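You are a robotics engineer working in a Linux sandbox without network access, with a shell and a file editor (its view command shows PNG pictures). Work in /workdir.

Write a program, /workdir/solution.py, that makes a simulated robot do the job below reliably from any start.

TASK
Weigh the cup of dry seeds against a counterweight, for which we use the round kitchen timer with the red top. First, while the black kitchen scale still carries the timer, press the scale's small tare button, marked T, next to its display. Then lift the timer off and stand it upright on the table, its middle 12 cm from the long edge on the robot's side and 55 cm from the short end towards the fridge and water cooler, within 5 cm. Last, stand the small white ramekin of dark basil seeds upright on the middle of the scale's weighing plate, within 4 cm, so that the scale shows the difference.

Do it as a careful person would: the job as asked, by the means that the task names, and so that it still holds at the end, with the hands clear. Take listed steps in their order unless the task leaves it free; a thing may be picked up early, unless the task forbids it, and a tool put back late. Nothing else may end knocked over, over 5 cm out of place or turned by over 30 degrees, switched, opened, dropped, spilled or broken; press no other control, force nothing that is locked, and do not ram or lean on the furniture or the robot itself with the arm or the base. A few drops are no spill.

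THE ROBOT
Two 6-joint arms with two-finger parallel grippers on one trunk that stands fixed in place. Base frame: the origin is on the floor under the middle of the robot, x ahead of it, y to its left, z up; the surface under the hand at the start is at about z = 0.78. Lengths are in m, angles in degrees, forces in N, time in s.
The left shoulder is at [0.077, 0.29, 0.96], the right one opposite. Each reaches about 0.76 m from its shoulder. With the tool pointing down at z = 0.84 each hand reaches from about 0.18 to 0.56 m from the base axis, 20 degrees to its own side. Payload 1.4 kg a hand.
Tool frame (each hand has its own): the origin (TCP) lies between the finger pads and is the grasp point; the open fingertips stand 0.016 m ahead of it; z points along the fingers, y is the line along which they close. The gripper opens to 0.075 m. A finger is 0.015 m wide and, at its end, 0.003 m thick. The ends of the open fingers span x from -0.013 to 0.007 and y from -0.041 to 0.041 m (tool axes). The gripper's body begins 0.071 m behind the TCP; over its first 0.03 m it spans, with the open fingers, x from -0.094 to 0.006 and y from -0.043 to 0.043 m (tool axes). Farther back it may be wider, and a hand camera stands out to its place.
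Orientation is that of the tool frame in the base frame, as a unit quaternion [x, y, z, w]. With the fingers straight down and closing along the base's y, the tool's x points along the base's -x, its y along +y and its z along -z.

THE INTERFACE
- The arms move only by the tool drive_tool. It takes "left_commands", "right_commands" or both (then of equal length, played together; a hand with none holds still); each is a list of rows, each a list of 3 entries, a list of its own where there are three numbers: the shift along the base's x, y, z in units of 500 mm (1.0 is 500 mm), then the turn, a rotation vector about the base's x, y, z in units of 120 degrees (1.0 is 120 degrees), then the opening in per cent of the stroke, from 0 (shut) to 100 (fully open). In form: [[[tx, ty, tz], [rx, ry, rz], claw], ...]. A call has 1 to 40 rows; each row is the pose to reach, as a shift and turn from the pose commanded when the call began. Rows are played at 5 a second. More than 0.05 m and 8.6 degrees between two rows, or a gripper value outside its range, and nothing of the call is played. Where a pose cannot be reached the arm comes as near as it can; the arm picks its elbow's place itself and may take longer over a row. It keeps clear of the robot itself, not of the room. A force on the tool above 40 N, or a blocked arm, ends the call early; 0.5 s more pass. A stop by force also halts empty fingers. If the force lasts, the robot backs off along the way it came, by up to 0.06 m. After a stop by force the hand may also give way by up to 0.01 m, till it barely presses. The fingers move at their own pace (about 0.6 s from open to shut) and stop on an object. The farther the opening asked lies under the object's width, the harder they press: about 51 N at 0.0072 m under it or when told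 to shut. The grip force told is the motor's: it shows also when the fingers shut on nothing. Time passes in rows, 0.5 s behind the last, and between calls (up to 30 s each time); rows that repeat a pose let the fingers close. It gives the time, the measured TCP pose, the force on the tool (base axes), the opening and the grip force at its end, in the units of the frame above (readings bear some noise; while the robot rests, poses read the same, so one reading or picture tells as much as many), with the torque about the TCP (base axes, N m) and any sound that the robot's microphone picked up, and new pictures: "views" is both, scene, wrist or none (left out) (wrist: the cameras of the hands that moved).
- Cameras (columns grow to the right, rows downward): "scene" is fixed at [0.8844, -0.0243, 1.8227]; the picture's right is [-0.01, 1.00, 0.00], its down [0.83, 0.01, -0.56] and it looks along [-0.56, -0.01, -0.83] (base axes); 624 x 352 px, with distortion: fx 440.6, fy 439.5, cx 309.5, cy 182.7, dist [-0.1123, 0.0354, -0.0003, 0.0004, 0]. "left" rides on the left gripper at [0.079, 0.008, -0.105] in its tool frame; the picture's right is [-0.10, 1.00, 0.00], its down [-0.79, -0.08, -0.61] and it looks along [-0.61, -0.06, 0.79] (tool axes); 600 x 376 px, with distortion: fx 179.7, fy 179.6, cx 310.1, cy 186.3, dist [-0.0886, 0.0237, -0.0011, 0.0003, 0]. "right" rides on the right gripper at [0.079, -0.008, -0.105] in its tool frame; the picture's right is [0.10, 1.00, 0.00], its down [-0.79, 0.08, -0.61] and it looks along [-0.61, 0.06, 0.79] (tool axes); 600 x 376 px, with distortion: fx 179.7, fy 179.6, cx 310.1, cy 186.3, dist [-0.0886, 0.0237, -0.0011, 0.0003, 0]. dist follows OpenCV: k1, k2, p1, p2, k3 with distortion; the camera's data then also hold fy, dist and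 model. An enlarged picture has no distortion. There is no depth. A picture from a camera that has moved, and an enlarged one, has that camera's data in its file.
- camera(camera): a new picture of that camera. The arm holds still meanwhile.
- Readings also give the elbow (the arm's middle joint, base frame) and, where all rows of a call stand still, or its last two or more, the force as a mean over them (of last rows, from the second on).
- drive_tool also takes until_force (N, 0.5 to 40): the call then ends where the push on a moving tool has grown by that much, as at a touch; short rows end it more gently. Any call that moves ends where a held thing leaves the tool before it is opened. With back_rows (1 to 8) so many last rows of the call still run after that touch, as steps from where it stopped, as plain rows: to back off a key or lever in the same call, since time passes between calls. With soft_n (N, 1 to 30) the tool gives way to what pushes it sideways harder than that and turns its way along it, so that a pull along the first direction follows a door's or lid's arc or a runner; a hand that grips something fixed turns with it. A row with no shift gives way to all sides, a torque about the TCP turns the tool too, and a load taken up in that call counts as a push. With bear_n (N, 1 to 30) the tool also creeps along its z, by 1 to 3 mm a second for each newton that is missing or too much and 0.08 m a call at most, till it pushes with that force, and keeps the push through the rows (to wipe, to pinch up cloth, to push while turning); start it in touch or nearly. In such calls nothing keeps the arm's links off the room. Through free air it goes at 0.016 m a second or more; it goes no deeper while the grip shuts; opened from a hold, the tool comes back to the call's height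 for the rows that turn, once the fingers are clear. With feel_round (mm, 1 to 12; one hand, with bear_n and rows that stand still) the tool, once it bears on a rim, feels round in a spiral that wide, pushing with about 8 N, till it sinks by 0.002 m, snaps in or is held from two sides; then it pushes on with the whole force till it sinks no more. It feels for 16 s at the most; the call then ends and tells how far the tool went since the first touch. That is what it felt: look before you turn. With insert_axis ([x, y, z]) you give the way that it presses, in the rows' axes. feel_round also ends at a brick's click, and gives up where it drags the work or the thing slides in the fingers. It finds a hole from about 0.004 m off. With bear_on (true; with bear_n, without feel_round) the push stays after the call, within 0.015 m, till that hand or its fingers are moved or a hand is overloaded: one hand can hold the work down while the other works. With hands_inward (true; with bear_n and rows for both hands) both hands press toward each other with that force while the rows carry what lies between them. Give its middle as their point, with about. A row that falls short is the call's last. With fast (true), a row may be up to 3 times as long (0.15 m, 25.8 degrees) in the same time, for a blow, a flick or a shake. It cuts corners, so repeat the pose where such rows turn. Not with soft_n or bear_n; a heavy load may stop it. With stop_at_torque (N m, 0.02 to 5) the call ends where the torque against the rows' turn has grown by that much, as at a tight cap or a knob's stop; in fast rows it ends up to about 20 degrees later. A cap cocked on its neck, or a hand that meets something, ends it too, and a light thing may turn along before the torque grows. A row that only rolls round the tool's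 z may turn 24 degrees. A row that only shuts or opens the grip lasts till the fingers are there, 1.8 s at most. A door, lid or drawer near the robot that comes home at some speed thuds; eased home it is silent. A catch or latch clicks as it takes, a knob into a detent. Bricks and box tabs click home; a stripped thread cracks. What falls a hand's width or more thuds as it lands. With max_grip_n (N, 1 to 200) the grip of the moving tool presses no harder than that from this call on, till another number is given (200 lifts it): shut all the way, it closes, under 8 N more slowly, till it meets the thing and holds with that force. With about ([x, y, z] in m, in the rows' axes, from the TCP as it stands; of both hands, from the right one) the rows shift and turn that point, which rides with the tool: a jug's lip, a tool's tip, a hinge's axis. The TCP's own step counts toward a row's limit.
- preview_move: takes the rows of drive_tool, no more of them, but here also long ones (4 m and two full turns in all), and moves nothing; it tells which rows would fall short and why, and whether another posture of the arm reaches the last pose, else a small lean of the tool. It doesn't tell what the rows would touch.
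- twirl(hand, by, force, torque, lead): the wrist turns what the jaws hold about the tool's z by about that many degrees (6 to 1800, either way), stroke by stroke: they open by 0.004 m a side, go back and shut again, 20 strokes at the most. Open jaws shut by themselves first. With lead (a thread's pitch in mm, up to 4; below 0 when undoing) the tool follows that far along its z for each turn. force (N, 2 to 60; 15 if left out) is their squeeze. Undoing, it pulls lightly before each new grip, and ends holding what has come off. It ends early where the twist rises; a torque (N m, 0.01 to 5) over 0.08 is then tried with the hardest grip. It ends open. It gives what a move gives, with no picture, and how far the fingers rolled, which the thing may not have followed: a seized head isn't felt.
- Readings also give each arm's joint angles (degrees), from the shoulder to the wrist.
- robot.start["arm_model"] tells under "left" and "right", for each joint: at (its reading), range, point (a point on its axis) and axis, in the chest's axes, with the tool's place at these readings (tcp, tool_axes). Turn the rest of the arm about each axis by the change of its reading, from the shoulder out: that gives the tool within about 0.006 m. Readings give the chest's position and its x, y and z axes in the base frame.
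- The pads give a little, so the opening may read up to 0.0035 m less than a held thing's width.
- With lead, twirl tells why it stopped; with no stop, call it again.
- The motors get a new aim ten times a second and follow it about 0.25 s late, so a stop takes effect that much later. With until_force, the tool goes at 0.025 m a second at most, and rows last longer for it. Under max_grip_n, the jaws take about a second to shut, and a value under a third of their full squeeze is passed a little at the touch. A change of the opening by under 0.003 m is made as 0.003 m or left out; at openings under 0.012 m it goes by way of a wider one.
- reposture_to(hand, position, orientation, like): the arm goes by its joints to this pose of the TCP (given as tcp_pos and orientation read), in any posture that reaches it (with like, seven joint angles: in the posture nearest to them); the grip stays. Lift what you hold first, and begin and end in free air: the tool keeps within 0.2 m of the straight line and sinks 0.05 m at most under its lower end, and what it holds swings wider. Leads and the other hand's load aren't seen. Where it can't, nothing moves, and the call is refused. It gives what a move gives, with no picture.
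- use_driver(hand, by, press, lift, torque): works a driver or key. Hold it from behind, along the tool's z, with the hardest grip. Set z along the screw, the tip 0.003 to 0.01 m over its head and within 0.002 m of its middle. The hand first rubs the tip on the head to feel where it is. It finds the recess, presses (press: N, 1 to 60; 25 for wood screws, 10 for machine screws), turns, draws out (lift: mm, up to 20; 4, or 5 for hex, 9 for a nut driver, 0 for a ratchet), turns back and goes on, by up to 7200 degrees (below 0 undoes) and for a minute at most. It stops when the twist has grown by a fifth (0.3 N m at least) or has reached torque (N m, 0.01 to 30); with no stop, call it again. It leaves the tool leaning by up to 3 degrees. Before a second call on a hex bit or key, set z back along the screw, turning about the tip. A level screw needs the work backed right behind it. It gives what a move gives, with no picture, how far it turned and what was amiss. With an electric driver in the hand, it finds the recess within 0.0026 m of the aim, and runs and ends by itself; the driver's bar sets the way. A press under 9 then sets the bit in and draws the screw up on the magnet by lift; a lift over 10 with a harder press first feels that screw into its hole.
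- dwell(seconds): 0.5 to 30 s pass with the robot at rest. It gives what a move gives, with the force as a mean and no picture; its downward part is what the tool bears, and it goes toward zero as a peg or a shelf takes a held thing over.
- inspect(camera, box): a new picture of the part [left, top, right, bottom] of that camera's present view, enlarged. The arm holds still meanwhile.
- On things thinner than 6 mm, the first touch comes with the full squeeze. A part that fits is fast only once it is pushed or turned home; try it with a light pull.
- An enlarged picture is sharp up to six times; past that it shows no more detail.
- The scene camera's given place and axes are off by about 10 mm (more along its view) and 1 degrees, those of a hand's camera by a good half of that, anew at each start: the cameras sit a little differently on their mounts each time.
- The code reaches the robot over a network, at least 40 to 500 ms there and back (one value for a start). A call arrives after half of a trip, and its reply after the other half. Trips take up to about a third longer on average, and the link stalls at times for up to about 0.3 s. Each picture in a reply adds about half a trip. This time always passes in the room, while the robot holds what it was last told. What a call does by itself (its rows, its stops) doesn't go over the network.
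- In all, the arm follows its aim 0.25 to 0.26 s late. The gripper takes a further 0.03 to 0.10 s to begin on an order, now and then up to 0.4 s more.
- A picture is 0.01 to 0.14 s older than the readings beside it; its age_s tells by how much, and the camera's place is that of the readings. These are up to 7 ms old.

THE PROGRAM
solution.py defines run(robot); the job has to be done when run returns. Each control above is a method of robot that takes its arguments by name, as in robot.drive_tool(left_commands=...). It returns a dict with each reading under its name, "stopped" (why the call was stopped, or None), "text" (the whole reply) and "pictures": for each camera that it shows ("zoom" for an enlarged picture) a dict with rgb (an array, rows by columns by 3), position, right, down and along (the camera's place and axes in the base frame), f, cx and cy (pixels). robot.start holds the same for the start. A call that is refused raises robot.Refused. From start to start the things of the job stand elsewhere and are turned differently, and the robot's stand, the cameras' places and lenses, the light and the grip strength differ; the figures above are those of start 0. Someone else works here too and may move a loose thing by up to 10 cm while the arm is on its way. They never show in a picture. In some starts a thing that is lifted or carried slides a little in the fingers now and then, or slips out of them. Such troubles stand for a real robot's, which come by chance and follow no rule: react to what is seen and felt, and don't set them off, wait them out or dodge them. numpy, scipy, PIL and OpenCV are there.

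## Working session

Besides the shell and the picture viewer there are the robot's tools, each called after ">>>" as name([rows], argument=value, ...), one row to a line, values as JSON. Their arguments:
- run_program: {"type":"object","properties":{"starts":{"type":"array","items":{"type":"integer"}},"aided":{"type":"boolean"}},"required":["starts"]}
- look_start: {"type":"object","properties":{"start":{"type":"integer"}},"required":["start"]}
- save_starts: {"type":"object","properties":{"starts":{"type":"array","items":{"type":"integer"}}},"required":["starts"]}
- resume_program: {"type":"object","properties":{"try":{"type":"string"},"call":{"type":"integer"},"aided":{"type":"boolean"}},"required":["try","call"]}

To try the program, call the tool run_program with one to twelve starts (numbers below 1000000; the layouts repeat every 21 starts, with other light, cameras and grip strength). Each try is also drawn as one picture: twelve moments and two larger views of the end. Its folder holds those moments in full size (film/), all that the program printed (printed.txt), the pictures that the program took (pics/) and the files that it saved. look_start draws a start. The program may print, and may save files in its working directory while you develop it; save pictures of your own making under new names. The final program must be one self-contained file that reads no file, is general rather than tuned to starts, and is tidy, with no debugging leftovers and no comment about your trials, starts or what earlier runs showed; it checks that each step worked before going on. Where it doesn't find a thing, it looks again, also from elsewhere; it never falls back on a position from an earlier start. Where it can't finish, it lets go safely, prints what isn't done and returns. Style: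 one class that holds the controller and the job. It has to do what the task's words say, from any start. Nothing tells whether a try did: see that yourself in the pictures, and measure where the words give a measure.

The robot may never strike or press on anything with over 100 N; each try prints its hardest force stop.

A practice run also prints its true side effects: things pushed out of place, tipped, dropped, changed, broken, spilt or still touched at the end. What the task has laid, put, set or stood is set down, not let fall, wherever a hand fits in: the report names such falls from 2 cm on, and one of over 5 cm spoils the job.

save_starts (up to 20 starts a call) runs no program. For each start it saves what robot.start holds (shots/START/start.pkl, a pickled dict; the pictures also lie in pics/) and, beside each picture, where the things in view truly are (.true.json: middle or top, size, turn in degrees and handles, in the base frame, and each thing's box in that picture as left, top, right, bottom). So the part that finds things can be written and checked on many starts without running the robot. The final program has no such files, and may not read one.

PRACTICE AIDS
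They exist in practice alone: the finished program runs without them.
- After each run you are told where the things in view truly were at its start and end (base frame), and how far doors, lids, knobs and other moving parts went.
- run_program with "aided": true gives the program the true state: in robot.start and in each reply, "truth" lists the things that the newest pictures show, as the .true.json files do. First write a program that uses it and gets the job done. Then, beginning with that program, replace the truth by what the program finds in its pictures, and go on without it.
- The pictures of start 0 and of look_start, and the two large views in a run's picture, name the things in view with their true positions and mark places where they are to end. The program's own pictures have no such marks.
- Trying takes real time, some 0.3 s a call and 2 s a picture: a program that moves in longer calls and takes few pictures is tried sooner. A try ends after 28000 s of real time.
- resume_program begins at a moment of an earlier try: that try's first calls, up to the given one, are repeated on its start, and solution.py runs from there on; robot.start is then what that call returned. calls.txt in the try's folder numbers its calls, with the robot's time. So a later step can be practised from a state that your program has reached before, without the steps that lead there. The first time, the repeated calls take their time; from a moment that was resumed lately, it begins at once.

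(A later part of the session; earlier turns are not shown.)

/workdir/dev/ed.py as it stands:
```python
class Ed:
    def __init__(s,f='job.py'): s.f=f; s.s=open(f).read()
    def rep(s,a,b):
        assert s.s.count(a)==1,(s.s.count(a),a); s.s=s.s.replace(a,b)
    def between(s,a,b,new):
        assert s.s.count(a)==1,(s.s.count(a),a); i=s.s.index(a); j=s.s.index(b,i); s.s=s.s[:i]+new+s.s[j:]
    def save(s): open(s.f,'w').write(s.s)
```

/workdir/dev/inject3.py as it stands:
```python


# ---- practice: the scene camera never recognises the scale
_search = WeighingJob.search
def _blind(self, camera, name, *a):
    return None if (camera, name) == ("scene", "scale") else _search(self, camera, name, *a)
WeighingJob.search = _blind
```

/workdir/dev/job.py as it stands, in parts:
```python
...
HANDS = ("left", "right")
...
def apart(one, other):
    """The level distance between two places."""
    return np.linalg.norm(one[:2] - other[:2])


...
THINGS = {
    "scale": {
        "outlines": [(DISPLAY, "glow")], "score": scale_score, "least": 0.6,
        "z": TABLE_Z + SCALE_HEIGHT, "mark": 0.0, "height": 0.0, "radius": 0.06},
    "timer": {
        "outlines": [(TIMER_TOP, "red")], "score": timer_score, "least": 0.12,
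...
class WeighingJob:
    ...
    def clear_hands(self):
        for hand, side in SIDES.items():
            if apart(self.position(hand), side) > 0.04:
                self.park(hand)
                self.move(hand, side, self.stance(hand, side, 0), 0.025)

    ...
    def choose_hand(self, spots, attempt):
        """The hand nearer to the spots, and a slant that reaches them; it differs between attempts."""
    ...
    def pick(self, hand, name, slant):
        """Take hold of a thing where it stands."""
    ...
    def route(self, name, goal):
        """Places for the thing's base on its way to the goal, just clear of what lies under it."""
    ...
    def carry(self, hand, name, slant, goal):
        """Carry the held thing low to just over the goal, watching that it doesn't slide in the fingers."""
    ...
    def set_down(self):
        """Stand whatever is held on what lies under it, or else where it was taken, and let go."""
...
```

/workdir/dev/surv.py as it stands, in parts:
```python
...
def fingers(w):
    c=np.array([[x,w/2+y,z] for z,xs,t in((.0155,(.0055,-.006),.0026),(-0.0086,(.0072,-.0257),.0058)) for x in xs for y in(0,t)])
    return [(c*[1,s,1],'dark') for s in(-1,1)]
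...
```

>>> run_program(starts=[3020,3013,3014,3015,3016,3021,3024,3008], aided=true)

```text
start 3020: the program ran to its end; ended at 191 s after 143 calls; force stops 0; side effects: none; picture: runs/020_start3020/film.png
truly, at the start (base frame, m): kitchen scale tare button middle [0.299, -0.085, 0.799], slid to -0.0 (shut 0.0, open 0.002); kitchen timer middle [0.403, -0.03, 0.815], turned -90.0 degrees; table front strip top [0.375, -0.05, 0.78], turned -90.0 degrees; ramekin middle [0.381, -0.187, 0.803], turned 9.0 degrees; dial middle [0.403, -0.03, 0.846], turned to 0.0 degrees (shut 0.0, open 355.0); kitchen scale middle [0.385, -0.03, 0.789], turned -90.0 degrees; artificial flower bunch middle [0.644, -0.243, 0.877], turned -90.0 degrees; clear plastic tub middle [0.65, -0.05, 0.812], turned -88.0 degrees; woven flower basket middle [0.657, -0.235, 0.826], turned -90.0 degrees; coconut jelly middle [0.649, -0.05, 0.79]
truly, at the end (base frame, m): kitchen scale tare button middle [0.299, -0.085, 0.799], slid to -0.0 (shut 0.0, open 0.002); kitchen timer middle [0.365, 0.173, 0.797], turned -61.0 degrees; table front strip top [0.375, -0.05, 0.78], turned -90.0 degrees; ramekin middle [0.418, -0.033, 0.821], turned 20.0 degrees; kitchen scale pan top [0.403, -0.03, 0.798], turned -90.0 degrees
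truly, parts that move: kitchen scale tare button slides from 0 (shut) to 2 (open) mm: -0 at the start, -0 to 0.7 on the way, -0 at the end; dial turns from 0 (shut) to 355 (open) degrees: 0 at the start, 0 to 0 on the way, 0 at the end
Done: the scale is tared, the timer stands at its place and the ramekin on the plate.

start 3013: the program ran to its end; ended at 200 s after 138 calls; force stops 0; side effects: none; picture: runs/020_start3013/film.png
truly, at the start (base frame, m): kitchen scale tare button middle [0.349, -0.085, 0.799], slid to -0.0 (shut 0.0, open 0.002); kitchen timer middle [0.453, -0.03, 0.815], turned -90.0 degrees; table front strip top [0.425, -0.05, 0.78], turned -90.0 degrees; ramekin middle [0.522, -0.201, 0.803], turned 127.0 degrees; kitchen scale pan top [0.453, -0.03, 0.798], turned -90.0 degrees; dial middle [0.453, -0.03, 0.846], turned to 0.0 degrees (shut 0.0, open 355.0); kitchen scale middle [0.435, -0.03, 0.789], turned -90.0 degrees; artificial flower bunch middle [0.694, -0.243, 0.877], turned -90.0 degrees
truly, at the end (base frame, m): kitchen scale tare button middle [0.349, -0.085, 0.799], slid to -0.0 (shut 0.0, open 0.002); kitchen timer middle [0.417, 0.166, 0.797], turned -67.0 degrees; table front strip top [0.425, -0.05, 0.78], turned -90.0 degrees; ramekin middle [0.44, -0.038, 0.821], turned 144.0 degrees; kitchen scale pan top [0.453, -0.03, 0.798], turned -90.0 degrees
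truly, parts that move: kitchen scale tare button slides from 0 (shut) to 2 (open) mm: -0 at the start, -0 to 0.8 on the way, -0 at the end; dial turns from 0 (shut) to 355 (open) degrees: 0 at the start, 0 to 0 on the way, 0 at the end
Done: the scale is tared, the timer stands at its place and the ramekin on the plate.

start 3014: the program ran to its end; ended at 303 s after 196 calls; force stops 0; side effects: none; picture: runs/020_start3014/film.png
truly, at the start (base frame, m): kitchen scale tare button middle [0.399, -0.085, 0.799], slid to -0.0 (shut 0.0, open 0.002); kitchen timer middle [0.503, -0.03, 0.815], turned -90.0 degrees; table front strip top [0.475, -0.05, 0.78], turned -90.0 degrees; ramekin middle [0.501, -0.204, 0.803], turned 164.0 degrees; kitchen scale pan top [0.503, -0.03, 0.798], turned -90.0 degrees; dial middle [0.503, -0.03, 0.846], turned to 0.0 degrees (shut 0.0, open 355.0); kitchen scale middle [0.485, -0.03, 0.789], turned -90.0 degrees
truly, at the end (base frame, m): kitchen scale tare button middle [0.399, -0.085, 0.799], slid to -0.0 (shut 0.0, open 0.002); kitchen timer middle [0.464, 0.148, 0.797], turned -74.0 degrees; table front strip top [0.475, -0.05, 0.78], turned -90.0 degrees; ramekin middle [0.518, -0.028, 0.821], turned -179.0 degrees; kitchen scale pan top [0.503, -0.03, 0.798], turned -90.0 degrees
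truly, parts that move: kitchen scale tare button slides from 0 (shut) to 2 (open) mm: -0 at the start, -0 to 0.2 on the way, -0 at the end; dial turns from 0 (shut) to 355 (open) degrees: 0 at the start, 0 to 0 on the way, 0 at the end
Done: the scale is tared, the timer stands at its place and the ramekin on the plate.

start 3015: the program ran to its end; ended at 337 s after 231 calls; force stops 0; side effects: none; picture: runs/020_start3015/film.png
truly, at the start (base frame, m): kitchen scale tare button middle [0.349, -0.085, 0.799], slid to -0.0 (shut 0.0, open 0.002); kitchen timer middle [0.453, -0.03, 0.815], turned -90.0 degrees; table front strip top [0.425, -0.05, 0.78], turned -90.0 degrees; ramekin middle [0.472, -0.316, 0.803], turned 17.0 degrees; kitchen scale pan top [0.453, -0.03, 0.798], turned -90.0 degrees; dial middle [0.453, -0.03, 0.846], turned to 0.0 degrees (shut 0.0, open 355.0); kitchen scale middle [0.435, -0.03, 0.789], turned -90.0 degrees
truly, at the end (base frame, m): kitchen scale tare button middle [0.349, -0.085, 0.799], slid to -0.0 (shut 0.0, open 0.002); kitchen timer middle [0.398, 0.145, 0.797], turned -74.0 degrees; table front strip top [0.425, -0.05, 0.78], turned -90.0 degrees; ramekin middle [0.468, -0.028, 0.821], turned 39.0 degrees; kitchen scale pan top [0.453, -0.03, 0.798], turned -90.0 degrees
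truly, parts that move: kitchen scale tare button slides from 0 (shut) to 2 (open) mm: -0 at the start, -0 to 1.1 on the way, -0 at the end; dial turns from 0 (shut) to 355 (open) degrees: 0 at the start, 0 to 0 on the way, 0 at the end
Looking again: the ramekin slipped out of the fingers.
Done: the scale is tared, the timer stands at its place and the ramekin on the plate.

start 3016: the program ran to its end; ended at 652 s after 590 calls; force stops 0; side effects: none; picture: runs/020_start3016/film.png
truly, at the start (base frame, m): kitchen scale tare button middle [0.299, -0.035, 0.799], slid to -0.0 (shut 0.0, open 0.002); kitchen timer middle [0.403, 0.02, 0.815], turned -90.0 degrees; table front strip top [0.375, 0.0, 0.78], turned -90.0 degrees; ramekin middle [0.468, -0.248, 0.803], turned 7.0 degrees; kitchen scale pan top [0.403, 0.02, 0.798], turned -90.0 degrees; dial middle [0.403, 0.02, 0.846], turned to 0.0 degrees (shut 0.0, open 355.0); kitchen scale middle [0.385, 0.02, 0.789], turned -90.0 degrees; artificial flower bunch middle [0.644, -0.193, 0.877], turned -90.0 degrees; woven flower basket middle [0.657, -0.185, 0.826], turned -90.0 degrees; clear plastic tub middle [0.65, 0.0, 0.812], turned -88.0 degrees; coconut jelly middle [0.649, 0.0, 0.79]
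truly, at the end (base frame, m): kitchen scale tare button middle [0.299, -0.035, 0.799], slid to -0.0 (shut 0.0, open 0.002); kitchen timer middle [0.38, 0.209, 0.797], turned -61.0 degrees; table front strip top [0.375, 0.0, 0.78], turned -90.0 degrees; ramekin middle [0.468, -0.248, 0.803], turned 7.0 degrees; kitchen scale pan top [0.403, 0.02, 0.798], turned -90.0 degrees
truly, parts that move: kitchen scale tare button slides from 0 (shut) to 2 (open) mm: -0 at the start, -0 to 1 on the way, -0 at the end; dial turns from 0 (shut) to 355 (open) degrees: 0 at the start, 0 to 0.2 on the way, 0 at the end
Giving up: it didn't work in several attempts.
Not done: standing the timer at its place on the table.
Not done: standing the ramekin on the middle of the plate.

start 3021: the program ran to its end; ended at 198 s after 153 calls; force stops 0; side effects: none; picture: runs/020_start3021/film.png
truly, at the start (base frame, m): kitchen scale tare button middle [0.349, -0.135, 0.799], slid to -0.0 (shut 0.0, open 0.002); kitchen timer middle [0.453, -0.08, 0.815], turned -90.0 degrees; table front strip top [0.425, -0.1, 0.78], turned -90.0 degrees; ramekin middle [0.493, -0.266, 0.803], turned -22.0 degrees; kitchen scale pan top [0.453, -0.08, 0.798], turned -90.0 degrees; dial middle [0.453, -0.08, 0.846], turned to 0.0 degrees (shut 0.0, open 355.0); kitchen scale middle [0.435, -0.08, 0.789], turned -90.0 degrees; artificial flower bunch middle [0.694, -0.293, 0.877], turned -90.0 degrees; woven flower basket middle [0.707, -0.285, 0.826], turned -90.0 degrees
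truly, at the end (base frame, m): kitchen scale tare button middle [0.349, -0.135, 0.799], slid to -0.0 (shut 0.0, open 0.002); kitchen timer middle [0.416, 0.106, 0.797], turned -70.0 degrees; table front strip top [0.425, -0.1, 0.78], turned -90.0 degrees; ramekin middle [0.468, -0.08, 0.821], turned -1.0 degrees; kitchen scale pan top [0.453, -0.08, 0.798], turned -90.0 degrees
truly, parts that move: kitchen scale tare button slides from 0 (shut) to 2 (open) mm: -0 at the start, -0 to 0.7 on the way, -0 at the end; dial turns from 0 (shut) to 355 (open) degrees: 0 at the start, 0 to 0 on the way, 0 at the end
Done: the scale is tared, the timer stands at its place and the ramekin on the plate.

start 3024: the program ran to its end; ended at 172 s after 128 calls; force stops 0; side effects: none; picture: runs/020_start3024/film.png
truly, at the start (base frame, m): kitchen scale tare button middle [0.299, -0.035, 0.799], slid to -0.0 (shut 0.0, open 0.002); kitchen timer middle [0.403, 0.02, 0.815], turned -90.0 degrees; table front strip top [0.375, 0.0, 0.78], turned -90.0 degrees; ramekin middle [0.358, -0.145, 0.803], turned 94.0 degrees; kitchen scale pan top [0.403, 0.02, 0.798], turned -90.0 degrees; dial middle [0.403, 0.02, 0.846], turned to 0.0 degrees (shut 0.0, open 355.0); kitchen scale middle [0.385, 0.02, 0.789], turned -90.0 degrees; clear plastic tub middle [0.65, 0.0, 0.812], turned -88.0 degrees; coconut jelly middle [0.649, 0.0, 0.79]; artificial flower bunch middle [0.644, -0.193, 0.877], turned -90.0 degrees; glass mug middle [0.612, 0.432, 0.846], turned 110.0 degrees; woven flower basket middle [0.657, -0.185, 0.826], turned -90.0 degrees
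truly, at the end (base frame, m): kitchen scale tare button middle [0.299, -0.035, 0.799], slid to -0.0 (shut 0.0, open 0.002); kitchen timer middle [0.391, 0.186, 0.797], turned -69.0 degrees; table front strip top [0.375, 0.0, 0.78], turned -90.0 degrees; ramekin middle [0.409, 0.022, 0.821], turned 102.0 degrees; kitchen scale pan top [0.403, 0.02, 0.798], turned -90.0 degrees
truly, parts that move: kitchen scale tare button slides from 0 (shut) to 2 (open) mm: -0 at the start, -0 to 0.4 on the way, -0 at the end; dial turns from 0 (shut) to 355 (open) degrees: 0 at the start, 0 to 0 on the way, 0 at the end
Done: the scale is tared, the timer stands at its place and the ramekin on the plate.

start 3008: the program ran to its end; ended at 208 s after 151 calls; force stops 0; side effects: none; picture: runs/020_start3008/film.png
truly, at the start (base frame, m): kitchen scale tare button middle [0.399, -0.085, 0.799], slid to -0.0 (shut 0.0, open 0.002); kitchen timer middle [0.503, -0.03, 0.815], turned -90.0 degrees; table front strip top [0.475, -0.05, 0.78], turned -90.0 degrees; ramekin middle [0.448, -0.268, 0.803], turned -14.0 degrees; kitchen scale pan top [0.503, -0.03, 0.798], turned -90.0 degrees; dial middle [0.503, -0.03, 0.846], turned to 0.0 degrees (shut 0.0, open 355.0); kitchen scale middle [0.485, -0.03, 0.789], turned -90.0 degrees; artificial flower bunch middle [0.744, -0.243, 0.877], turned -90.0 degrees
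truly, at the end (base frame, m): kitchen scale tare button middle [0.399, -0.085, 0.799], slid to -0.0 (shut 0.0, open 0.002); kitchen timer middle [0.485, 0.151, 0.797], turned -72.0 degrees; table front strip top [0.475, -0.05, 0.78], turned -90.0 degrees; ramekin middle [0.519, -0.028, 0.821], turned 7.0 degrees; kitchen scale pan top [0.503, -0.03, 0.798], turned -90.0 degrees
truly, parts that move: kitchen scale tare button slides from 0 (shut) to 2 (open) mm: -0 at the start, -0 to 1 on the way, -0 at the end; dial turns from 0 (shut) to 355 (open) degrees: 0 at the start, 0 to 0 on the way, 0 at the end
Done: the scale is tared, the timer stands at its place and the ramekin on the plate.
```

```bash
cd /workdir; cp dev/job_v6.py solution.py; cd dev; python3 summ.py ../runs/020_*
```

```text
20_start3008 timer [10.0, -9.0] ram [16.0, 2.0] | q timer follow 0.90 hang 0.74 ram follow 0.71 hang 0.69 fing 0.64 | 
      hang | tim 2 q0.74 1.1 q0.82 | ram 3 q0.71 0.6 q0.69 0.7 q0.73 0.9 q0.72 goals 2 calls 152 t 208
20_start3013 timer [-8.0, 6.0] ram [-13.0, -8.0] | q timer follow 0.87 hang 0.75 ram follow 0.69 hang 0.69 fing 0.64 | 
      hang | tim 2 q0.75 0.1 q0.78 | ram 3 q0.72 0.6 q0.69 goals 2 calls 139 t 200
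20_start3014 timer [-11.0, -12.0] ram [15.0, 2.0] | q timer follow 0.81 hang 0.57 ram follow 0.65 hang 0.68 fing 0.65 | 132 slide mekin -6; 
      hang | tim 3 q0.71 0.4 q0.57 | ram 4 q0.69 0.4 q0.68 0.2 q0.71 0.7 q0.69 | ram 3 q0.70 1.0 q0.69 goals 2 calls 197 t 303
20_start3015 timer [-27.0, -15.0] ram [15.0, 2.0] | q timer follow 0.89 hang 0.75 ram follow 0.65 hang 0.71 fing 0.62 | 124 slide mekin -4; 173 slide mekin -11; 
      hang | tim 2 q0.78 0.7 q0.75 | ram 5 q0.71 1.5 q0.73 6.7 q0.78 6.6 q0.78 | ram 4 q0.73 | ram 3 q0.72 0.7 q0.72 goals 2 calls 232 t 337
20_start3016 timer [5.0, -1.0] ram [65.0, -268.0] | q timer follow 0.74 hang 0.75 ram follow 9.00 hang 9.00 fing 0.65 | 510 slide timer -16; 
      hang | tim 2 q0.78 0.7 q0.82 | tim 1 q0.78 0.1 q0.83 | tim 1 q0.83 0.6 q0.81 | tim 2 q0.81 0.3 q0.83 | tim 3 q0.82 0.6 q0.85 | tim 1 q0.75 0.2 q0.75 | tim 2 q0.78 0.3 q0.79 | tim 1 q0.82 1.1 q0.86 | tim 2 q0.79 0.5 q0.78 | tim 1 q0.79 0.3 q0.83 | tim 3 q0.83 0.4 q0.85 | tim 2 q0.83 0.6 q0.83 | tim 1 q0.83 0.2 q0.83 | tim 3 q0.83 0.6 q0.85 | tim 2 q0.83 0.9 q0.86 | tim 1 q0.79 0.3 q0.85 goals 2 calls 591 t 652
20_start3020 timer [-10.0, 13.0] ram [15.0, -3.0] | q timer follow 0.00 hang 0.79 ram follow 0.67 hang 0.74 fing 0.65 | 56 moved timer [-58.0, 11.0, 0.0]; 82 tilt timer 9; 84 tilt timer 10; 86 tilt timer 9; 87 tilt timer 8; 
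      hang | tim 1 q0.79 0.7 q0.86 | ram 5 q0.74 1.0 q0.74 goals 2 calls 144 t 191
20_start3021 timer [-9.0, -4.0] ram [15.0, 0.0] | q timer follow 0.71 hang 0.75 ram follow 0.70 hang 0.65 fing 0.63 | 
      hang | tim 1 q0.79 0.2 q0.75 | ram 3 q0.70 1.5 q0.65 goals 2 calls 154 t 198
20_start3024 timer [16.0, -24.0] ram [6.0, 2.0] | q timer follow 0.79 hang 0.72 ram follow 0.67 hang 0.73 fing 0.65 | 
      hang | tim 2 q0.72 1.2 q0.81 | ram 5 q0.74 0.7 q0.73 goals 2 calls 129 t 172
```

```bash
cd /workdir; grep -v " t[0-9]" runs/020_start3016/trace.txt | cut -c1-190 | sed -n 1,45p; echo; grep -v " t[0-9]" runs/020_start3014/trace.txt | cut -c1-170 | sed -n 22,70p
```

```text
3 left calibrate fingers [-0.0026 -0.0058 -0.001] [0.6 0.1 0.1] q0.66 guess [0.0 0.0 0.0]
6 right calibrate fingers [-0.0084 -0.0037 0.0121] [0.2 0.2 -0.4] q0.65 guess [0.0 0.0 0.0]
12 left _blind<<genexpr><find scale [0.2894 0.0164 0.7994] [-0.1 1.4 -0.9] q1.00 guess [0.288 0.016 0.798] shows_mark=True
16 scene _blind<<genexpr><find ramekin [0.486 -0.2719 0.7783] [-1.0 -0.8 0.0] q1.00 guess [0.492 -0.264 0.789]
18 scene _blind<<genexpr><find timer [0.4147 -0.0083 0.7836] [-1.6 0.0 0.0] q1.00 guess [0.418 -0.006 0.789]
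23 right _blind<search_near<home_in<press_tare scale [0.2963 0.0374 0.8092] [4.0 0.6 -2.7] q1.00 guess [0.305 0.057 0.798] shows_mark=True
29 right follow<home_in<press_tare<tare scale [0.2965 0.0326 0.8102] [4.1 0.9 -2.8] q1.00 guess [0.297 0.033 0.808] shows_mark=True
33 right follow<home_in<press_tare<tare scale [0.2963 0.0309 0.8094] [4.1 1.0 -2.8] q1.00 guess [0.297 0.031 0.81] shows_mark=True
38 right follow<press_tare<tare scale [0.2964 0.0325 0.8101] [4.0 0.7 -2.8] q1.00 guess [0.296 0.033 0.81] shows_mark=True
45 scene _blind<<genexpr><find timer [0.4146 -0.0083 0.7835] [-1.6 0.0 0.0] q1.00 guess [0.418 -0.006 0.789]
48 left _blind<goal_from<measure_goal scale [0.2895 0.0155 0.7992] [-0.2 1.4 -1.0] q1.00 guess [0.289 0.015 0.798] shows_mark=True timer_goal=[ 0.07129112  0.18787796 -0.018     ]
51 left _blind<goal_from<measure_goal scale [0.2898 0.0188 0.8008] [-0.1 1.5 -0.8] q1.00 guess [0.289 0.017 0.798] shows_mark=True timer_goal=[ 0.07140943  0.18425486 -0.018     ]
55 scene _blind<<genexpr><find timer [0.4146 -0.0084 0.7834] [-1.6 0.1 0.0] q1.00 guess [0.418 -0.006 0.789]
59 left _blind<search_near<home_in<pick timer [0.4035 0.02 0.798] [-0.9 0.1 -0.0] q1.00 guess [0.407 0.016 0.789]
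63 left _blind<search_near<home_in<pick timer [0.4048 0.0218 0.7976] [-0.9 -0.0 -0.0] q1.00 guess [0.408 0.018 0.789]
67 left follow<home_in<pick timer [0.4046 0.0212 0.7967] [-0.7 0.2 0.0] q1.00 guess [0.405 0.022 0.798]
70 left follow<pick timer [0.4055 0.0205 0.7974] [-1.2 -0.2 0.0] q0.85 guess [0.405 0.022 0.797]
72 left hanging<carry timer [0.0046 -0.004 -0.0304] [0.1 -0.2 0.0] q0.78 guess [0.003 -0.003 -0.029]
76 left hanging<carry timer [0.005 -0.0044 -0.0306] [0.2 -0.1 0.0] q0.82 guess [0.005 -0.004 -0.03]
90 scene _blind<<genexpr><find timer [0.3874 0.1842 0.7592] [-1.4 -0.3 0.0] q1.00 guess [0.404 0.19 0.789]
94 left _blind<search_near<home_in<pick timer [0.3791 0.2141 0.777] [-0.2 0.1 -0.0] q1.00 guess [0.367 0.216 0.789]
97 left _blind<search_near<home_in<pick timer [0.3796 0.215 0.7767] [-0.2 -0.3 0.0] q1.00 guess [0.365 0.221 0.789]
101 left follow<home_in<pick timer [0.3796 0.2143 0.7766] [-0.2 0.0 0.0] q1.00 guess [0.379 0.215 0.777]
104 left follow<pick timer [0.3793 0.2154 0.7777] [0.1 -0.7 0.0] q0.75 guess [0.38 0.215 0.777]
106 left hanging<carry timer [0.0032 0.001 -0.0255] [0.4 -0.2 -0.0] q0.78 guess [0.003 0.0 -0.025]
109 left hanging<carry timer [0.0032 0.001 -0.0256] [0.5 -0.2 -0.0] q0.83 guess [0.003 0.001 -0.026]
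120 scene _blind<<genexpr><find timer [0.4035 0.1808 0.7593] [-1.5 -0.3 0.0] q1.00 guess [0.42 0.186 0.789]
124 left _blind<search_near<home_in<pick timer [0.3947 0.2107 0.7772] [-0.0 0.2 0.0] q1.00 guess [0.383 0.213 0.789]
127 left _blind<search_near<home_in<pick timer [0.3958 0.2121 0.7763] [-0.2 -0.3 -0.0] q1.00 guess [0.381 0.217 0.789]
132 left follow<home_in<pick timer [0.3956 0.2106 0.7769] [-0.3 0.1 -0.0] q1.00 guess [0.396 0.212 0.776]
135 left follow<pick timer [0.3954 0.2107 0.7776] [0.0 -0.6 -0.0] q0.75 guess [0.396 0.211 0.777]
138 left follow<pick timer [0.394 0.2115 0.7778] [0.4 -0.8 -0.0] q0.81 guess [0.395 0.211 0.778]
140 left hanging<carry timer [0.0049 0.0002 -0.0249] [0.0 0.1 -0.0] q0.83 guess [0.004 -0.0 -0.024]
143 left hanging<carry timer [0.005 -0.0003 -0.0245] [0.0 0.1 -0.0] q0.81 guess [0.005 0.0 -0.025]
155 scene _blind<<genexpr><find timer [0.391 0.1803 0.7595] [-1.4 -0.3 0.0] q1.00 guess [0.406 0.186 0.789]
159 left _blind<search_near<home_in<pick timer [0.3819 0.2103 0.7774] [-0.0 0.3 -0.0] q1.00 guess [0.371 0.212 0.789]
162 left _blind<search_near<home_in<pick timer [0.3832 0.2113 0.7766] [-0.2 -0.3 -0.0] q1.00 guess [0.369 0.216 0.789]
166 left follow<home_in<pick timer [0.3829 0.2105 0.7765] [-0.3 0.0 -0.0] q1.00 guess [0.383 0.211 0.777]
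169 left follow<pick timer [0.3823 0.2108 0.7777] [-0.0 -0.6 -0.0] q0.76 guess [0.383 0.211 0.777]
171 left hanging<carry timer [0.0044 0.0008 -0.0256] [0.5 -0.3 -0.0] q0.81 guess [0.004 -0.001 -0.026]
174 left hanging<carry timer [0.0041 0.0009 -0.0256] [0.5 -0.4 -0.0] q0.83 guess [0.004 0.001 -0.026]
185 scene _blind<<genexpr><find timer [0.4015 0.1782 0.76] [-1.4 -0.4 0.0] q1.00 guess [0.416 0.184 0.789]
189 left _blind<search_near<home_in<pick timer [0.3919 0.2079 0.7772] [-0.2 0.3 -0.0] q1.00 guess [0.382 0.21 0.789]
192 left _blind<search_near<home_in<pick timer [0.3933 0.2089 0.7766] [-0.2 -0.3 0.0] q1.00 guess [0.379 0.214 0.789]
196 left follow<home_in<pick timer [0.393 0.2083 0.7769] [-0.1 0.1 -0.0] q1.00 guess [0.393 0.209 0.777]

95 left _blind<<genexpr><find scale [0.412 -0.0183 0.7819] [1.8 2.1 2.7] q1.00 guess [0.4 0.004 0.798] shows_mark=True
97 left _blind<<genexpr><find ramekin [0.5187 -0.1818 0.7572] [2.4 2.3 0.0] q0.78 guess [0.488 -0.122 0.789] ramekin [0.4892 -0.1031 0.7939] [16.9 2.1 0.0] q0.24 guess [0
103 right _blind<search_near<home_in<pick ramekin [0.4986 -0.2073 0.7782] [-1.4 1.5 0.0] q0.97 guess [0.491 -0.212 0.789]
106 right _blind<search_near<home_in<pick ramekin [0.4991 -0.2095 0.7781] [-1.5 1.4 -0.0] q0.97 guess [0.49 -0.214 0.789]
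112 right follow<home_in<pick ramekin [0.4998 -0.2077 0.7767] [-1.5 1.5 -0.0] q0.92 guess [0.5 -0.208 0.778]
115 right follow<pick ramekin [0.5 -0.2054 0.7762] [-1.5 1.5 -0.0] q0.68 guess [0.501 -0.207 0.777]
118 right follow<pick ramekin [0.4999 -0.2049 0.7763] [-1.5 1.6 -0.0] q0.66 guess [0.5 -0.205 0.776]
120 right hanging<carry ramekin [-0.0027 0.0397 -0.0355] [0.0 0.4 0.0] q0.69 guess [-0.006 0.042 -0.035]
124 right hanging<carry ramekin [-0.003 0.0398 -0.0354] [-0.0 0.5 0.0] q0.68 guess [-0.003 0.04 -0.035]
128 right hanging<carry ramekin [-0.0027 0.0395 -0.0354] [-0.0 0.5 0.0] q0.71 guess [-0.003 0.04 -0.035]
131 right hanging<carry ramekin [-0.0028 0.0404 -0.0352] [-0.0 0.4 0.0] q0.69 guess [-0.003 0.04 -0.035]
144 scene _blind<<genexpr><find timer [0.4744 0.1499 0.7722] [-0.3 -0.6 0.0] q1.00 guess [0.478 0.16 0.789]
148 left _blind<<genexpr><find scale [0.4118 -0.0184 0.7818] [1.7 2.1 2.7] q1.00 guess [0.4 0.002 0.798] shows_mark=True
150 left _blind<<genexpr><find ramekin [0.5407 0.0028 0.7795] [2.2 2.4 -0.0] q0.82 guess [0.53 0.014 0.789] ramekin [0.5518 -0.0095 0.7638] [6.9 5.8 -0.0] q0.57 guess [0.
155 right _blind<search_near<home_in<pick ramekin [0.5311 -0.0222 0.7973] [-1.4 0.8 -0.0] q0.99 guess [0.534 -0.018 0.789]
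159 right _blind<search_near<home_in<pick ramekin [0.5321 -0.0238 0.7967] [-1.4 0.9 0.0] q0.98 guess [0.537 -0.017 0.789]
165 right follow<home_in<pick ramekin [0.5326 -0.0229 0.7958] [-1.5 0.8 -0.0] q0.88 guess [0.533 -0.023 0.797]
168 right follow<pick ramekin [0.5325 -0.0224 0.7959] [-1.8 0.8 0.0] q0.65 guess [0.533 -0.022 0.796]
170 right hanging<carry ramekin [-0.0167 0.0363 -0.0365] [-0.3 0.3 -0.0] q0.70 guess [-0.019 0.037 -0.036]
175 right hanging<carry ramekin [-0.0161 0.0356 -0.0369] [-0.7 0.0 -0.0] q0.69 guess [-0.017 0.036 -0.036]
189 scene _blind<<genexpr><find timer [0.4744 0.15 0.7723] [-0.3 -0.5 0.0] q1.00 guess [0.476 0.16 0.789]
193 left _blind<<genexpr><find scale [0.4121 -0.0189 0.7815] [1.7 2.1 2.6] q1.00 guess [0.4 0.002 0.798] shows_mark=True
195 left _blind<<genexpr><find ramekin [0.5276 -0.0078 0.7796] [2.2 2.3 -0.0] q0.81 guess [0.516 0.004 0.789] ramekin [0.5385 -0.0154 0.767] [8.9 2.9 -0.0] q0.50 guess [0
```

```bash
cd /workdir/dev; cat > offs.py <<'E'
import sys,glob,re,numpy as np
out=[]
for f in sorted(sum((glob.glob('../runs/%s_*/trace.txt'%k) for k in sys.argv[1:]),[])):
    seen={}; last=None
    for l in open(f):
        m=re.match(r'\d+ (\w+) (\S+) (timer|ramekin) \[(\S+) (\S+) (\S+)\]',l)
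        if not m: continue
        cam,who,name=m.group(1,2,3); p=np.array([float(x) for x in m.group(4,5,6)])
        if cam=='scene': seen[name]=p
        elif who.startswith('follow<pick'): last=p
        elif 'hanging' in who and last is not None and name in seen:
            out.append((f.split('/')[2],cam,name,((last-seen[name])[:2]*1000).round())); last=None
for cam in('left','right'):
    d=np.array([np.linalg.norm(o[3]) for o in out if o[1]==cam]); print(cam,len(d),np.sort(d).round().astype(int).tolist())
print([o for o in out if 22<np.linalg.norm(o[3])<45])
E
ls -d ../runs/*/trace.txt | cut -d/ -f3 | cut -d_ -f1 | sort | uniq -c | tr '\n' ' '; echo; python3 offs.py 008 009 010 011 013 014 015 016 017
```

```text
      1 005       3 006       6 007       6 009      12 010       5 011       4 012       4 013       3 015      12 017       1 019       8 020 
left 47 [1, 2, 3, 4, 4, 4, 5, 5, 5, 6, 6, 6, 7, 7, 8, 9, 10, 11, 11, 11, 13, 13, 14, 14, 15, 15, 15, 16, 17, 18, 18, 18, 21, 21, 23, 23, 24, 24, 25, 25, 26, 26, 51, 65, 68, 75, 88]
right 51 [3, 3, 4, 5, 5, 5, 5, 5, 5, 5, 6, 6, 6, 6, 6, 7, 7, 8, 8, 8, 8, 9, 9, 9, 9, 9, 9, 9, 9, 9, 10, 10, 10, 10, 10, 11, 11, 11, 12, 12, 12, 12, 13, 13, 14, 15, 15, 18, 18, 20, 20]
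[('009_start3', 'left', 'timer', array([ -2., -23.])), ('010_start1004', 'left', 'timer', array([ -3., -26.])), ('010_start17', 'left', 'timer', array([ -3., -24.])), ('013_start11', 'left', 'timer', array([-18.,  14.])), ('013_start2', 'left', 'timer', array([ -4., -24.])), ('015_start2103', 'left', 'timer', array([ -3., -25.])), ('015_start2103', 'left', 'timer', array([ -4., -25.])), ('017_start2117', 'left', 'timer', array([ -4., -26.]))]
```

```bash
cd /workdir/dev; python3 - <<'E'
from ed import Ed
e=Ed()
e.rep('''TOLERANCE = 0.022
''','''TOLERANCE = 0.022
ARM_ERROR = 0.04                                # how differently a hand and a distant camera may see one place
''')
e.rep('''        self.poses = {}                 # where''','''        self.offsets = dict.fromkeys(HANDS, np.zeros(3))        # from where a thing was seen to where it was taken
        self.poses = {}                 # where''')
e.rep('''    def route(self, name, goal):
        """Places for the thing's base on its way to the goal, just clear of what lies under it."""
        start, radius = self.poses[name], THINGS[name]["radius"]
''','''    def route(self, name, start, goal):
        """Places for the thing's base on its way from a pose to the goal, just clear of what lies under it."""
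        radius = THINGS[name]["radius"]
''')
e.rep('''        return corners + [np.r_[goal[:2], height]]
''','''        return np.array([*corners, np.r_[goal[:2], height]])
''')
e.rep('''    def carry(self, hand, name, slant, goal):
        """Carry the held thing low to just over the goal, watching that it doesn't slide in the fingers."""
''','''    def carry(self, hand, name, slant, route):
        """Carry the held thing along a route, watching that it doesn't slide in the fingers."""
''')
e.rep('enumerate(self.route(name, goal)):','enumerate(route):')
e.between('    def bring(self','    # ------------------------------------------------------------ the steps','''    def own_offset(self, hand, offset):
        """The offset of a thing that a hand has taken, if it is the arm's own error: a small one, or one that
        comes again. Otherwise the thing has been moved, and none is known.
        """
        earlier, self.offsets[hand] = self.offsets[hand], offset
        own = np.linalg.norm(offset[:2]) < ARM_ERROR or apart(offset, earlier) < ARM_ERROR / 2
        return offset if own else np.zeros(3)

    def bring(self, name, goal, attempt):
        """Stand a thing at the goal."""
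        self.undone.add(name)
        self.clear_hands()
        seen = self.poses[name]
        hand, slant = self.choose_hand([seen, goal], attempt)
        self.pick(hand, name, slant)
        taken = self.poses[name]
        offset = self.own_offset(hand, taken[:3] - seen[:3])
        self.carry(hand, name, slant, self.route(name, taken - np.r_[offset, 0, 0, 0], goal) + offset)
        self.set_down()

''')
e.save()
E
awk 'length>120' job.py; python3 -m pyflakes job.py 2>/dev/null; python3 -c "import job"; cat job.py inject3.py footer.py > ../solution.py
```

```text
(no output)
```

>>> run_program(starts=[3016,3014,3015,2117,2103], aided=true)

```text
start 3016: the program ran to its end; ended at 253 s after 198 calls; force stops 0; side effects: none; picture: runs/021_start3016/film.png
truly, at the start (base frame, m): kitchen scale tare button middle [0.299, -0.035, 0.799], slid to -0.0 (shut 0.0, open 0.002); kitchen timer middle [0.403, 0.02, 0.815], turned -90.0 degrees; table front strip top [0.375, 0.0, 0.78], turned -90.0 degrees; ramekin middle [0.468, -0.248, 0.803], turned 7.0 degrees; kitchen scale pan top [0.403, 0.02, 0.798], turned -90.0 degrees; dial middle [0.403, 0.02, 0.846], turned to 0.0 degrees (shut 0.0, open 355.0); kitchen scale middle [0.385, 0.02, 0.789], turned -90.0 degrees; artificial flower bunch middle [0.644, -0.193, 0.877], turned -90.0 degrees; woven flower basket middle [0.657, -0.185, 0.826], turned -90.0 degrees; clear plastic tub middle [0.65, 0.0, 0.812], turned -88.0 degrees; coconut jelly middle [0.649, 0.0, 0.79]
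truly, at the end (base frame, m): kitchen scale tare button middle [0.299, -0.035, 0.799], slid to -0.0 (shut 0.0, open 0.002); kitchen timer middle [0.374, 0.241, 0.797], turned -54.0 degrees; table front strip top [0.375, 0.0, 0.78], turned -90.0 degrees; ramekin middle [0.417, 0.022, 0.821], turned 39.0 degrees; kitchen scale pan top [0.403, 0.02, 0.798], turned -90.0 degrees
truly, parts that move: kitchen scale tare button slides from 0 (shut) to 2 (open) mm: -0 at the start, -0 to 0.6 on the way, -0 at the end; dial turns from 0 (shut) to 355 (open) degrees: 0 at the start, 0 to 0.4 on the way, 0.3 at the end
Looking again: the ramekin has slid in the fingers.
Done: the scale is tared, the timer stands at its place and the ramekin on the plate.

start 3014: the program ran to its end; ended at 210 s after 132 calls; force stops 0; side effects: none; picture: runs/021_start3014/film.png
truly, at the start (base frame, m): kitchen scale tare button middle [0.399, -0.085, 0.799], slid to -0.0 (shut 0.0, open 0.002); kitchen timer middle [0.503, -0.03, 0.815], turned -90.0 degrees; table front strip top [0.475, -0.05, 0.78], turned -90.0 degrees; ramekin middle [0.501, -0.204, 0.803], turned 164.0 degrees; kitchen scale pan top [0.503, -0.03, 0.798], turned -90.0 degrees; dial middle [0.503, -0.03, 0.846], turned to 0.0 degrees (shut 0.0, open 355.0); kitchen scale middle [0.485, -0.03, 0.789], turned -90.0 degrees
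truly, at the end (base frame, m): kitchen scale tare button middle [0.399, -0.085, 0.799], slid to -0.0 (shut 0.0, open 0.002); kitchen timer middle [0.469, 0.141, 0.797], turned -74.0 degrees; table front strip top [0.475, -0.05, 0.78], turned -90.0 degrees; ramekin middle [0.505, -0.031, 0.821], turned 177.0 degrees; kitchen scale pan top [0.503, -0.03, 0.798], turned -90.0 degrees
truly, parts that move: kitchen scale tare button slides from 0 (shut) to 2 (open) mm: -0 at the start, -0 to 0.3 on the way, -0 at the end; dial turns from 0 (shut) to 355 (open) degrees: 0 at the start, 0 to 0 on the way, 0 at the end
Done: the scale is tared, the timer stands at its place and the ramekin on the plate.

start 3015: the program ran to its end; ended at 271 s after 189 calls; force stops 0; side effects: none; picture: runs/021_start3015/film.png
truly, at the start (base frame, m): kitchen scale tare button middle [0.349, -0.085, 0.799], slid to -0.0 (shut 0.0, open 0.002); kitchen timer middle [0.453, -0.03, 0.815], turned -90.0 degrees; table front strip top [0.425, -0.05, 0.78], turned -90.0 degrees; ramekin middle [0.472, -0.316, 0.803], turned 17.0 degrees; kitchen scale pan top [0.453, -0.03, 0.798], turned -90.0 degrees; dial middle [0.453, -0.03, 0.846], turned to 0.0 degrees (shut 0.0, open 355.0); kitchen scale middle [0.435, -0.03, 0.789], turned -90.0 degrees
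truly, at the end (base frame, m): kitchen scale tare button middle [0.349, -0.085, 0.799], slid to -0.0 (shut 0.0, open 0.002); kitchen timer middle [0.392, 0.146, 0.797], turned -72.0 degrees; table front strip top [0.425, -0.05, 0.78], turned -90.0 degrees; ramekin middle [0.458, -0.03, 0.821], turned 46.0 degrees; kitchen scale pan top [0.453, -0.03, 0.798], turned -90.0 degrees
truly, parts that move: kitchen scale tare button slides from 0 (shut) to 2 (open) mm: -0 at the start, -0 to 1 on the way, -0 at the end; dial turns from 0 (shut) to 355 (open) degrees: 0 at the start, 0 to 0 on the way, 0 at the end
Looking again: the ramekin has slid in the fingers.
Done: the scale is tared, the timer stands at its place and the ramekin on the plate.

start 2117: the program ran to its end; ended at 263 s after 184 calls; force stops 0; side effects: none; picture: runs/021_start2117/film.png
truly, at the start (base frame, m): kitchen scale tare button middle [0.299, -0.085, 0.799], slid to -0.0 (shut 0.0, open 0.002); kitchen timer middle [0.403, -0.03, 0.815], turned -90.0 degrees; table front strip top [0.375, -0.05, 0.78], turned -90.0 degrees; ramekin middle [0.381, -0.187, 0.803], turned 9.0 degrees; dial middle [0.403, -0.03, 0.846], turned to 0.0 degrees (shut 0.0, open 355.0); kitchen scale middle [0.385, -0.03, 0.789], turned -90.0 degrees; artificial flower bunch middle [0.644, -0.243, 0.877], turned -90.0 degrees
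truly, at the end (base frame, m): kitchen scale tare button middle [0.299, -0.085, 0.799], slid to -0.0 (shut 0.0, open 0.002); kitchen timer middle [0.372, 0.138, 0.797], turned -70.0 degrees; table front strip top [0.375, -0.05, 0.78], turned -90.0 degrees; ramekin middle [0.418, -0.029, 0.821], turned 23.0 degrees; kitchen scale pan top [0.403, -0.03, 0.798], turned -90.0 degrees
truly, parts that move: kitchen scale tare button slides from 0 (shut) to 2 (open) mm: -0 at the start, -0 to 0.9 on the way, -0 at the end; dial turns from 0 (shut) to 355 (open) degrees: 0 at the start, 0 to 1.8 on the way, 1 at the end
Looking again: the left hand was stopped in row 3 (left hand): the held thing left the tool; the commanded pose is now the measured one.
Done: the scale is tared, the timer stands at its place and the ramekin on the plate.

start 2103: the program ran to its end; ended at 232 s after 184 calls; force stops 0; side effects: none; picture: runs/021_start2103/film.png
truly, at the start (base frame, m): kitchen scale tare button middle [0.299, -0.085, 0.799], slid to -0.0 (shut 0.0, open 0.002); kitchen timer middle [0.403, -0.03, 0.815], turned -90.0 degrees; table front strip top [0.375, -0.05, 0.78], turned -90.0 degrees; ramekin middle [0.447, -0.234, 0.803], turned -24.0 degrees; kitchen scale pan top [0.403, -0.03, 0.798], turned -90.0 degrees; dial middle [0.403, -0.03, 0.846], turned to 0.0 degrees (shut 0.0, open 355.0); kitchen scale middle [0.385, -0.03, 0.789], turned -90.0 degrees; artificial flower bunch middle [0.644, -0.243, 0.877], turned -90.0 degrees; woven flower basket middle [0.657, -0.235, 0.826], turned -90.0 degrees; clear plastic tub middle [0.65, -0.05, 0.812], turned -88.0 degrees; coconut jelly middle [0.649, -0.05, 0.79]
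truly, at the end (base frame, m): kitchen scale tare button middle [0.299, -0.085, 0.799], slid to -0.0 (shut 0.0, open 0.002); kitchen timer middle [0.343, 0.153, 0.797], turned -72.0 degrees; table front strip top [0.375, -0.05, 0.78], turned -90.0 degrees; ramekin middle [0.41, -0.033, 0.821], turned 1.0 degrees; kitchen scale pan top [0.403, -0.03, 0.798], turned -90.0 degrees
truly, parts that move: kitchen scale tare button slides from 0 (shut) to 2 (open) mm: -0 at the start, -0 to 0.9 on the way, -0 at the end; dial turns from 0 (shut) to 355 (open) degrees: 0 at the start, 0 to 0 on the way, 0 at the end
Done: the scale is tared, the timer stands at its place and the ramekin on the plate.
```

```bash
cd /workdir; cp dev/job_v6.py solution.py; cd dev; python3 summ.py ../runs/021_*; python3 offs.py 021
```

```text
21_start2103 timer [-32.0, -7.0] ram [7.0, -3.0] | q timer follow 0.76 hang 0.62 ram follow 0.71 hang 0.72 fing 0.65 | 71 tilt timer 10; 75 tilt timer 9; 80 tilt timer 8; 81 tilt timer 7; 
      hang | tim 2 q0.62 0.2 q0.64 | tim 0 q0.79 0.7 q0.87 | ram 3 q0.72 0.6 q0.74 0.2 q0.76 0.5 q0.76 goals 2 calls 185 t 232
21_start2117 timer [-3.0, -22.0] ram [15.0, 1.0] | q timer follow 0.60 hang 0.54 ram follow 0.68 hang 0.72 fing 0.63 | 79 slide timer -52; 79 stopped in row 3 (left hand): the held thing left the tool; the comman; 114 tilt timer 9; 118 tilt timer 8; 119 tilt timer 7; 120 tilt timer 8; 124 tilt timer 7; 
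      hang | tim 1 q0.67 | tim 0 q0.54 0.7 q0.62 | ram 3 q0.74 0.6 q0.72 goals 2 calls 185 t 263
21_start3014 timer [-6.0, -19.0] ram [2.0, -1.0] | q timer follow 0.72 hang 0.51 ram follow 0.66 hang 0.72 fing 0.65 | 75 slide timer -13; 
      hang | tim 3 q0.58 0.9 q0.51 | ram 5 q0.72 0.1 q0.72 goals 2 calls 133 t 210
21_start3015 timer [-33.0, -14.0] ram [5.0, 0.0] | q timer follow 0.89 hang 0.76 ram follow 0.67 hang 0.27 fing 0.63 | 122 slide mekin -20; 
      hang | tim 2 q0.76 0.5 q0.78 | ram 4 q0.68 0.3 q0.67 6.7 q0.27 | ram 5 q0.77 1.5 q0.70 goals 2 calls 190 t 271
21_start3016 timer [-1.0, 31.0] ram [14.0, 2.0] | q timer follow 0.65 hang 0.64 ram follow 0.71 hang 0.73 fing 0.66 | 77 slide timer -38; 144 slide mekin -12; 
      hang | tim 2 q0.78 0.5 q0.68 | tim 2 q0.79 3.8 q0.64 | ram 4 q0.74 0.5 q0.73 12.3 q0.76 | ram 3 q0.77 0.2 q0.75 goals 2 calls 199 t 253
left 8 [8, 24, 25, 27, 29, 30, 32, 37]
right 7 [11, 11, 28, 28, 39, 108, 138]
[('021_start2103', 'left', 'timer', array([-26., -27.])), ('021_start2103', 'left', 'timer', array([-20., -18.])), ('021_start2103', 'right', 'ramekin', array([-24., -15.])), ('021_start2117', 'left', 'timer', array([ -7., -24.])), ('021_start2117', 'left', 'timer', array([ -7., -23.])), ('021_start3015', 'left', 'timer', array([-25., -15.])), ('021_start3015', 'right', 'ramekin', array([-32., -22.])), ('021_start3016', 'left', 'timer', array([-9., 29.])), ('021_start3016', 'left', 'timer', array([-8., 31.])), ('021_start3016', 'right', 'ramekin', array([-14.,  24.]))]
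```

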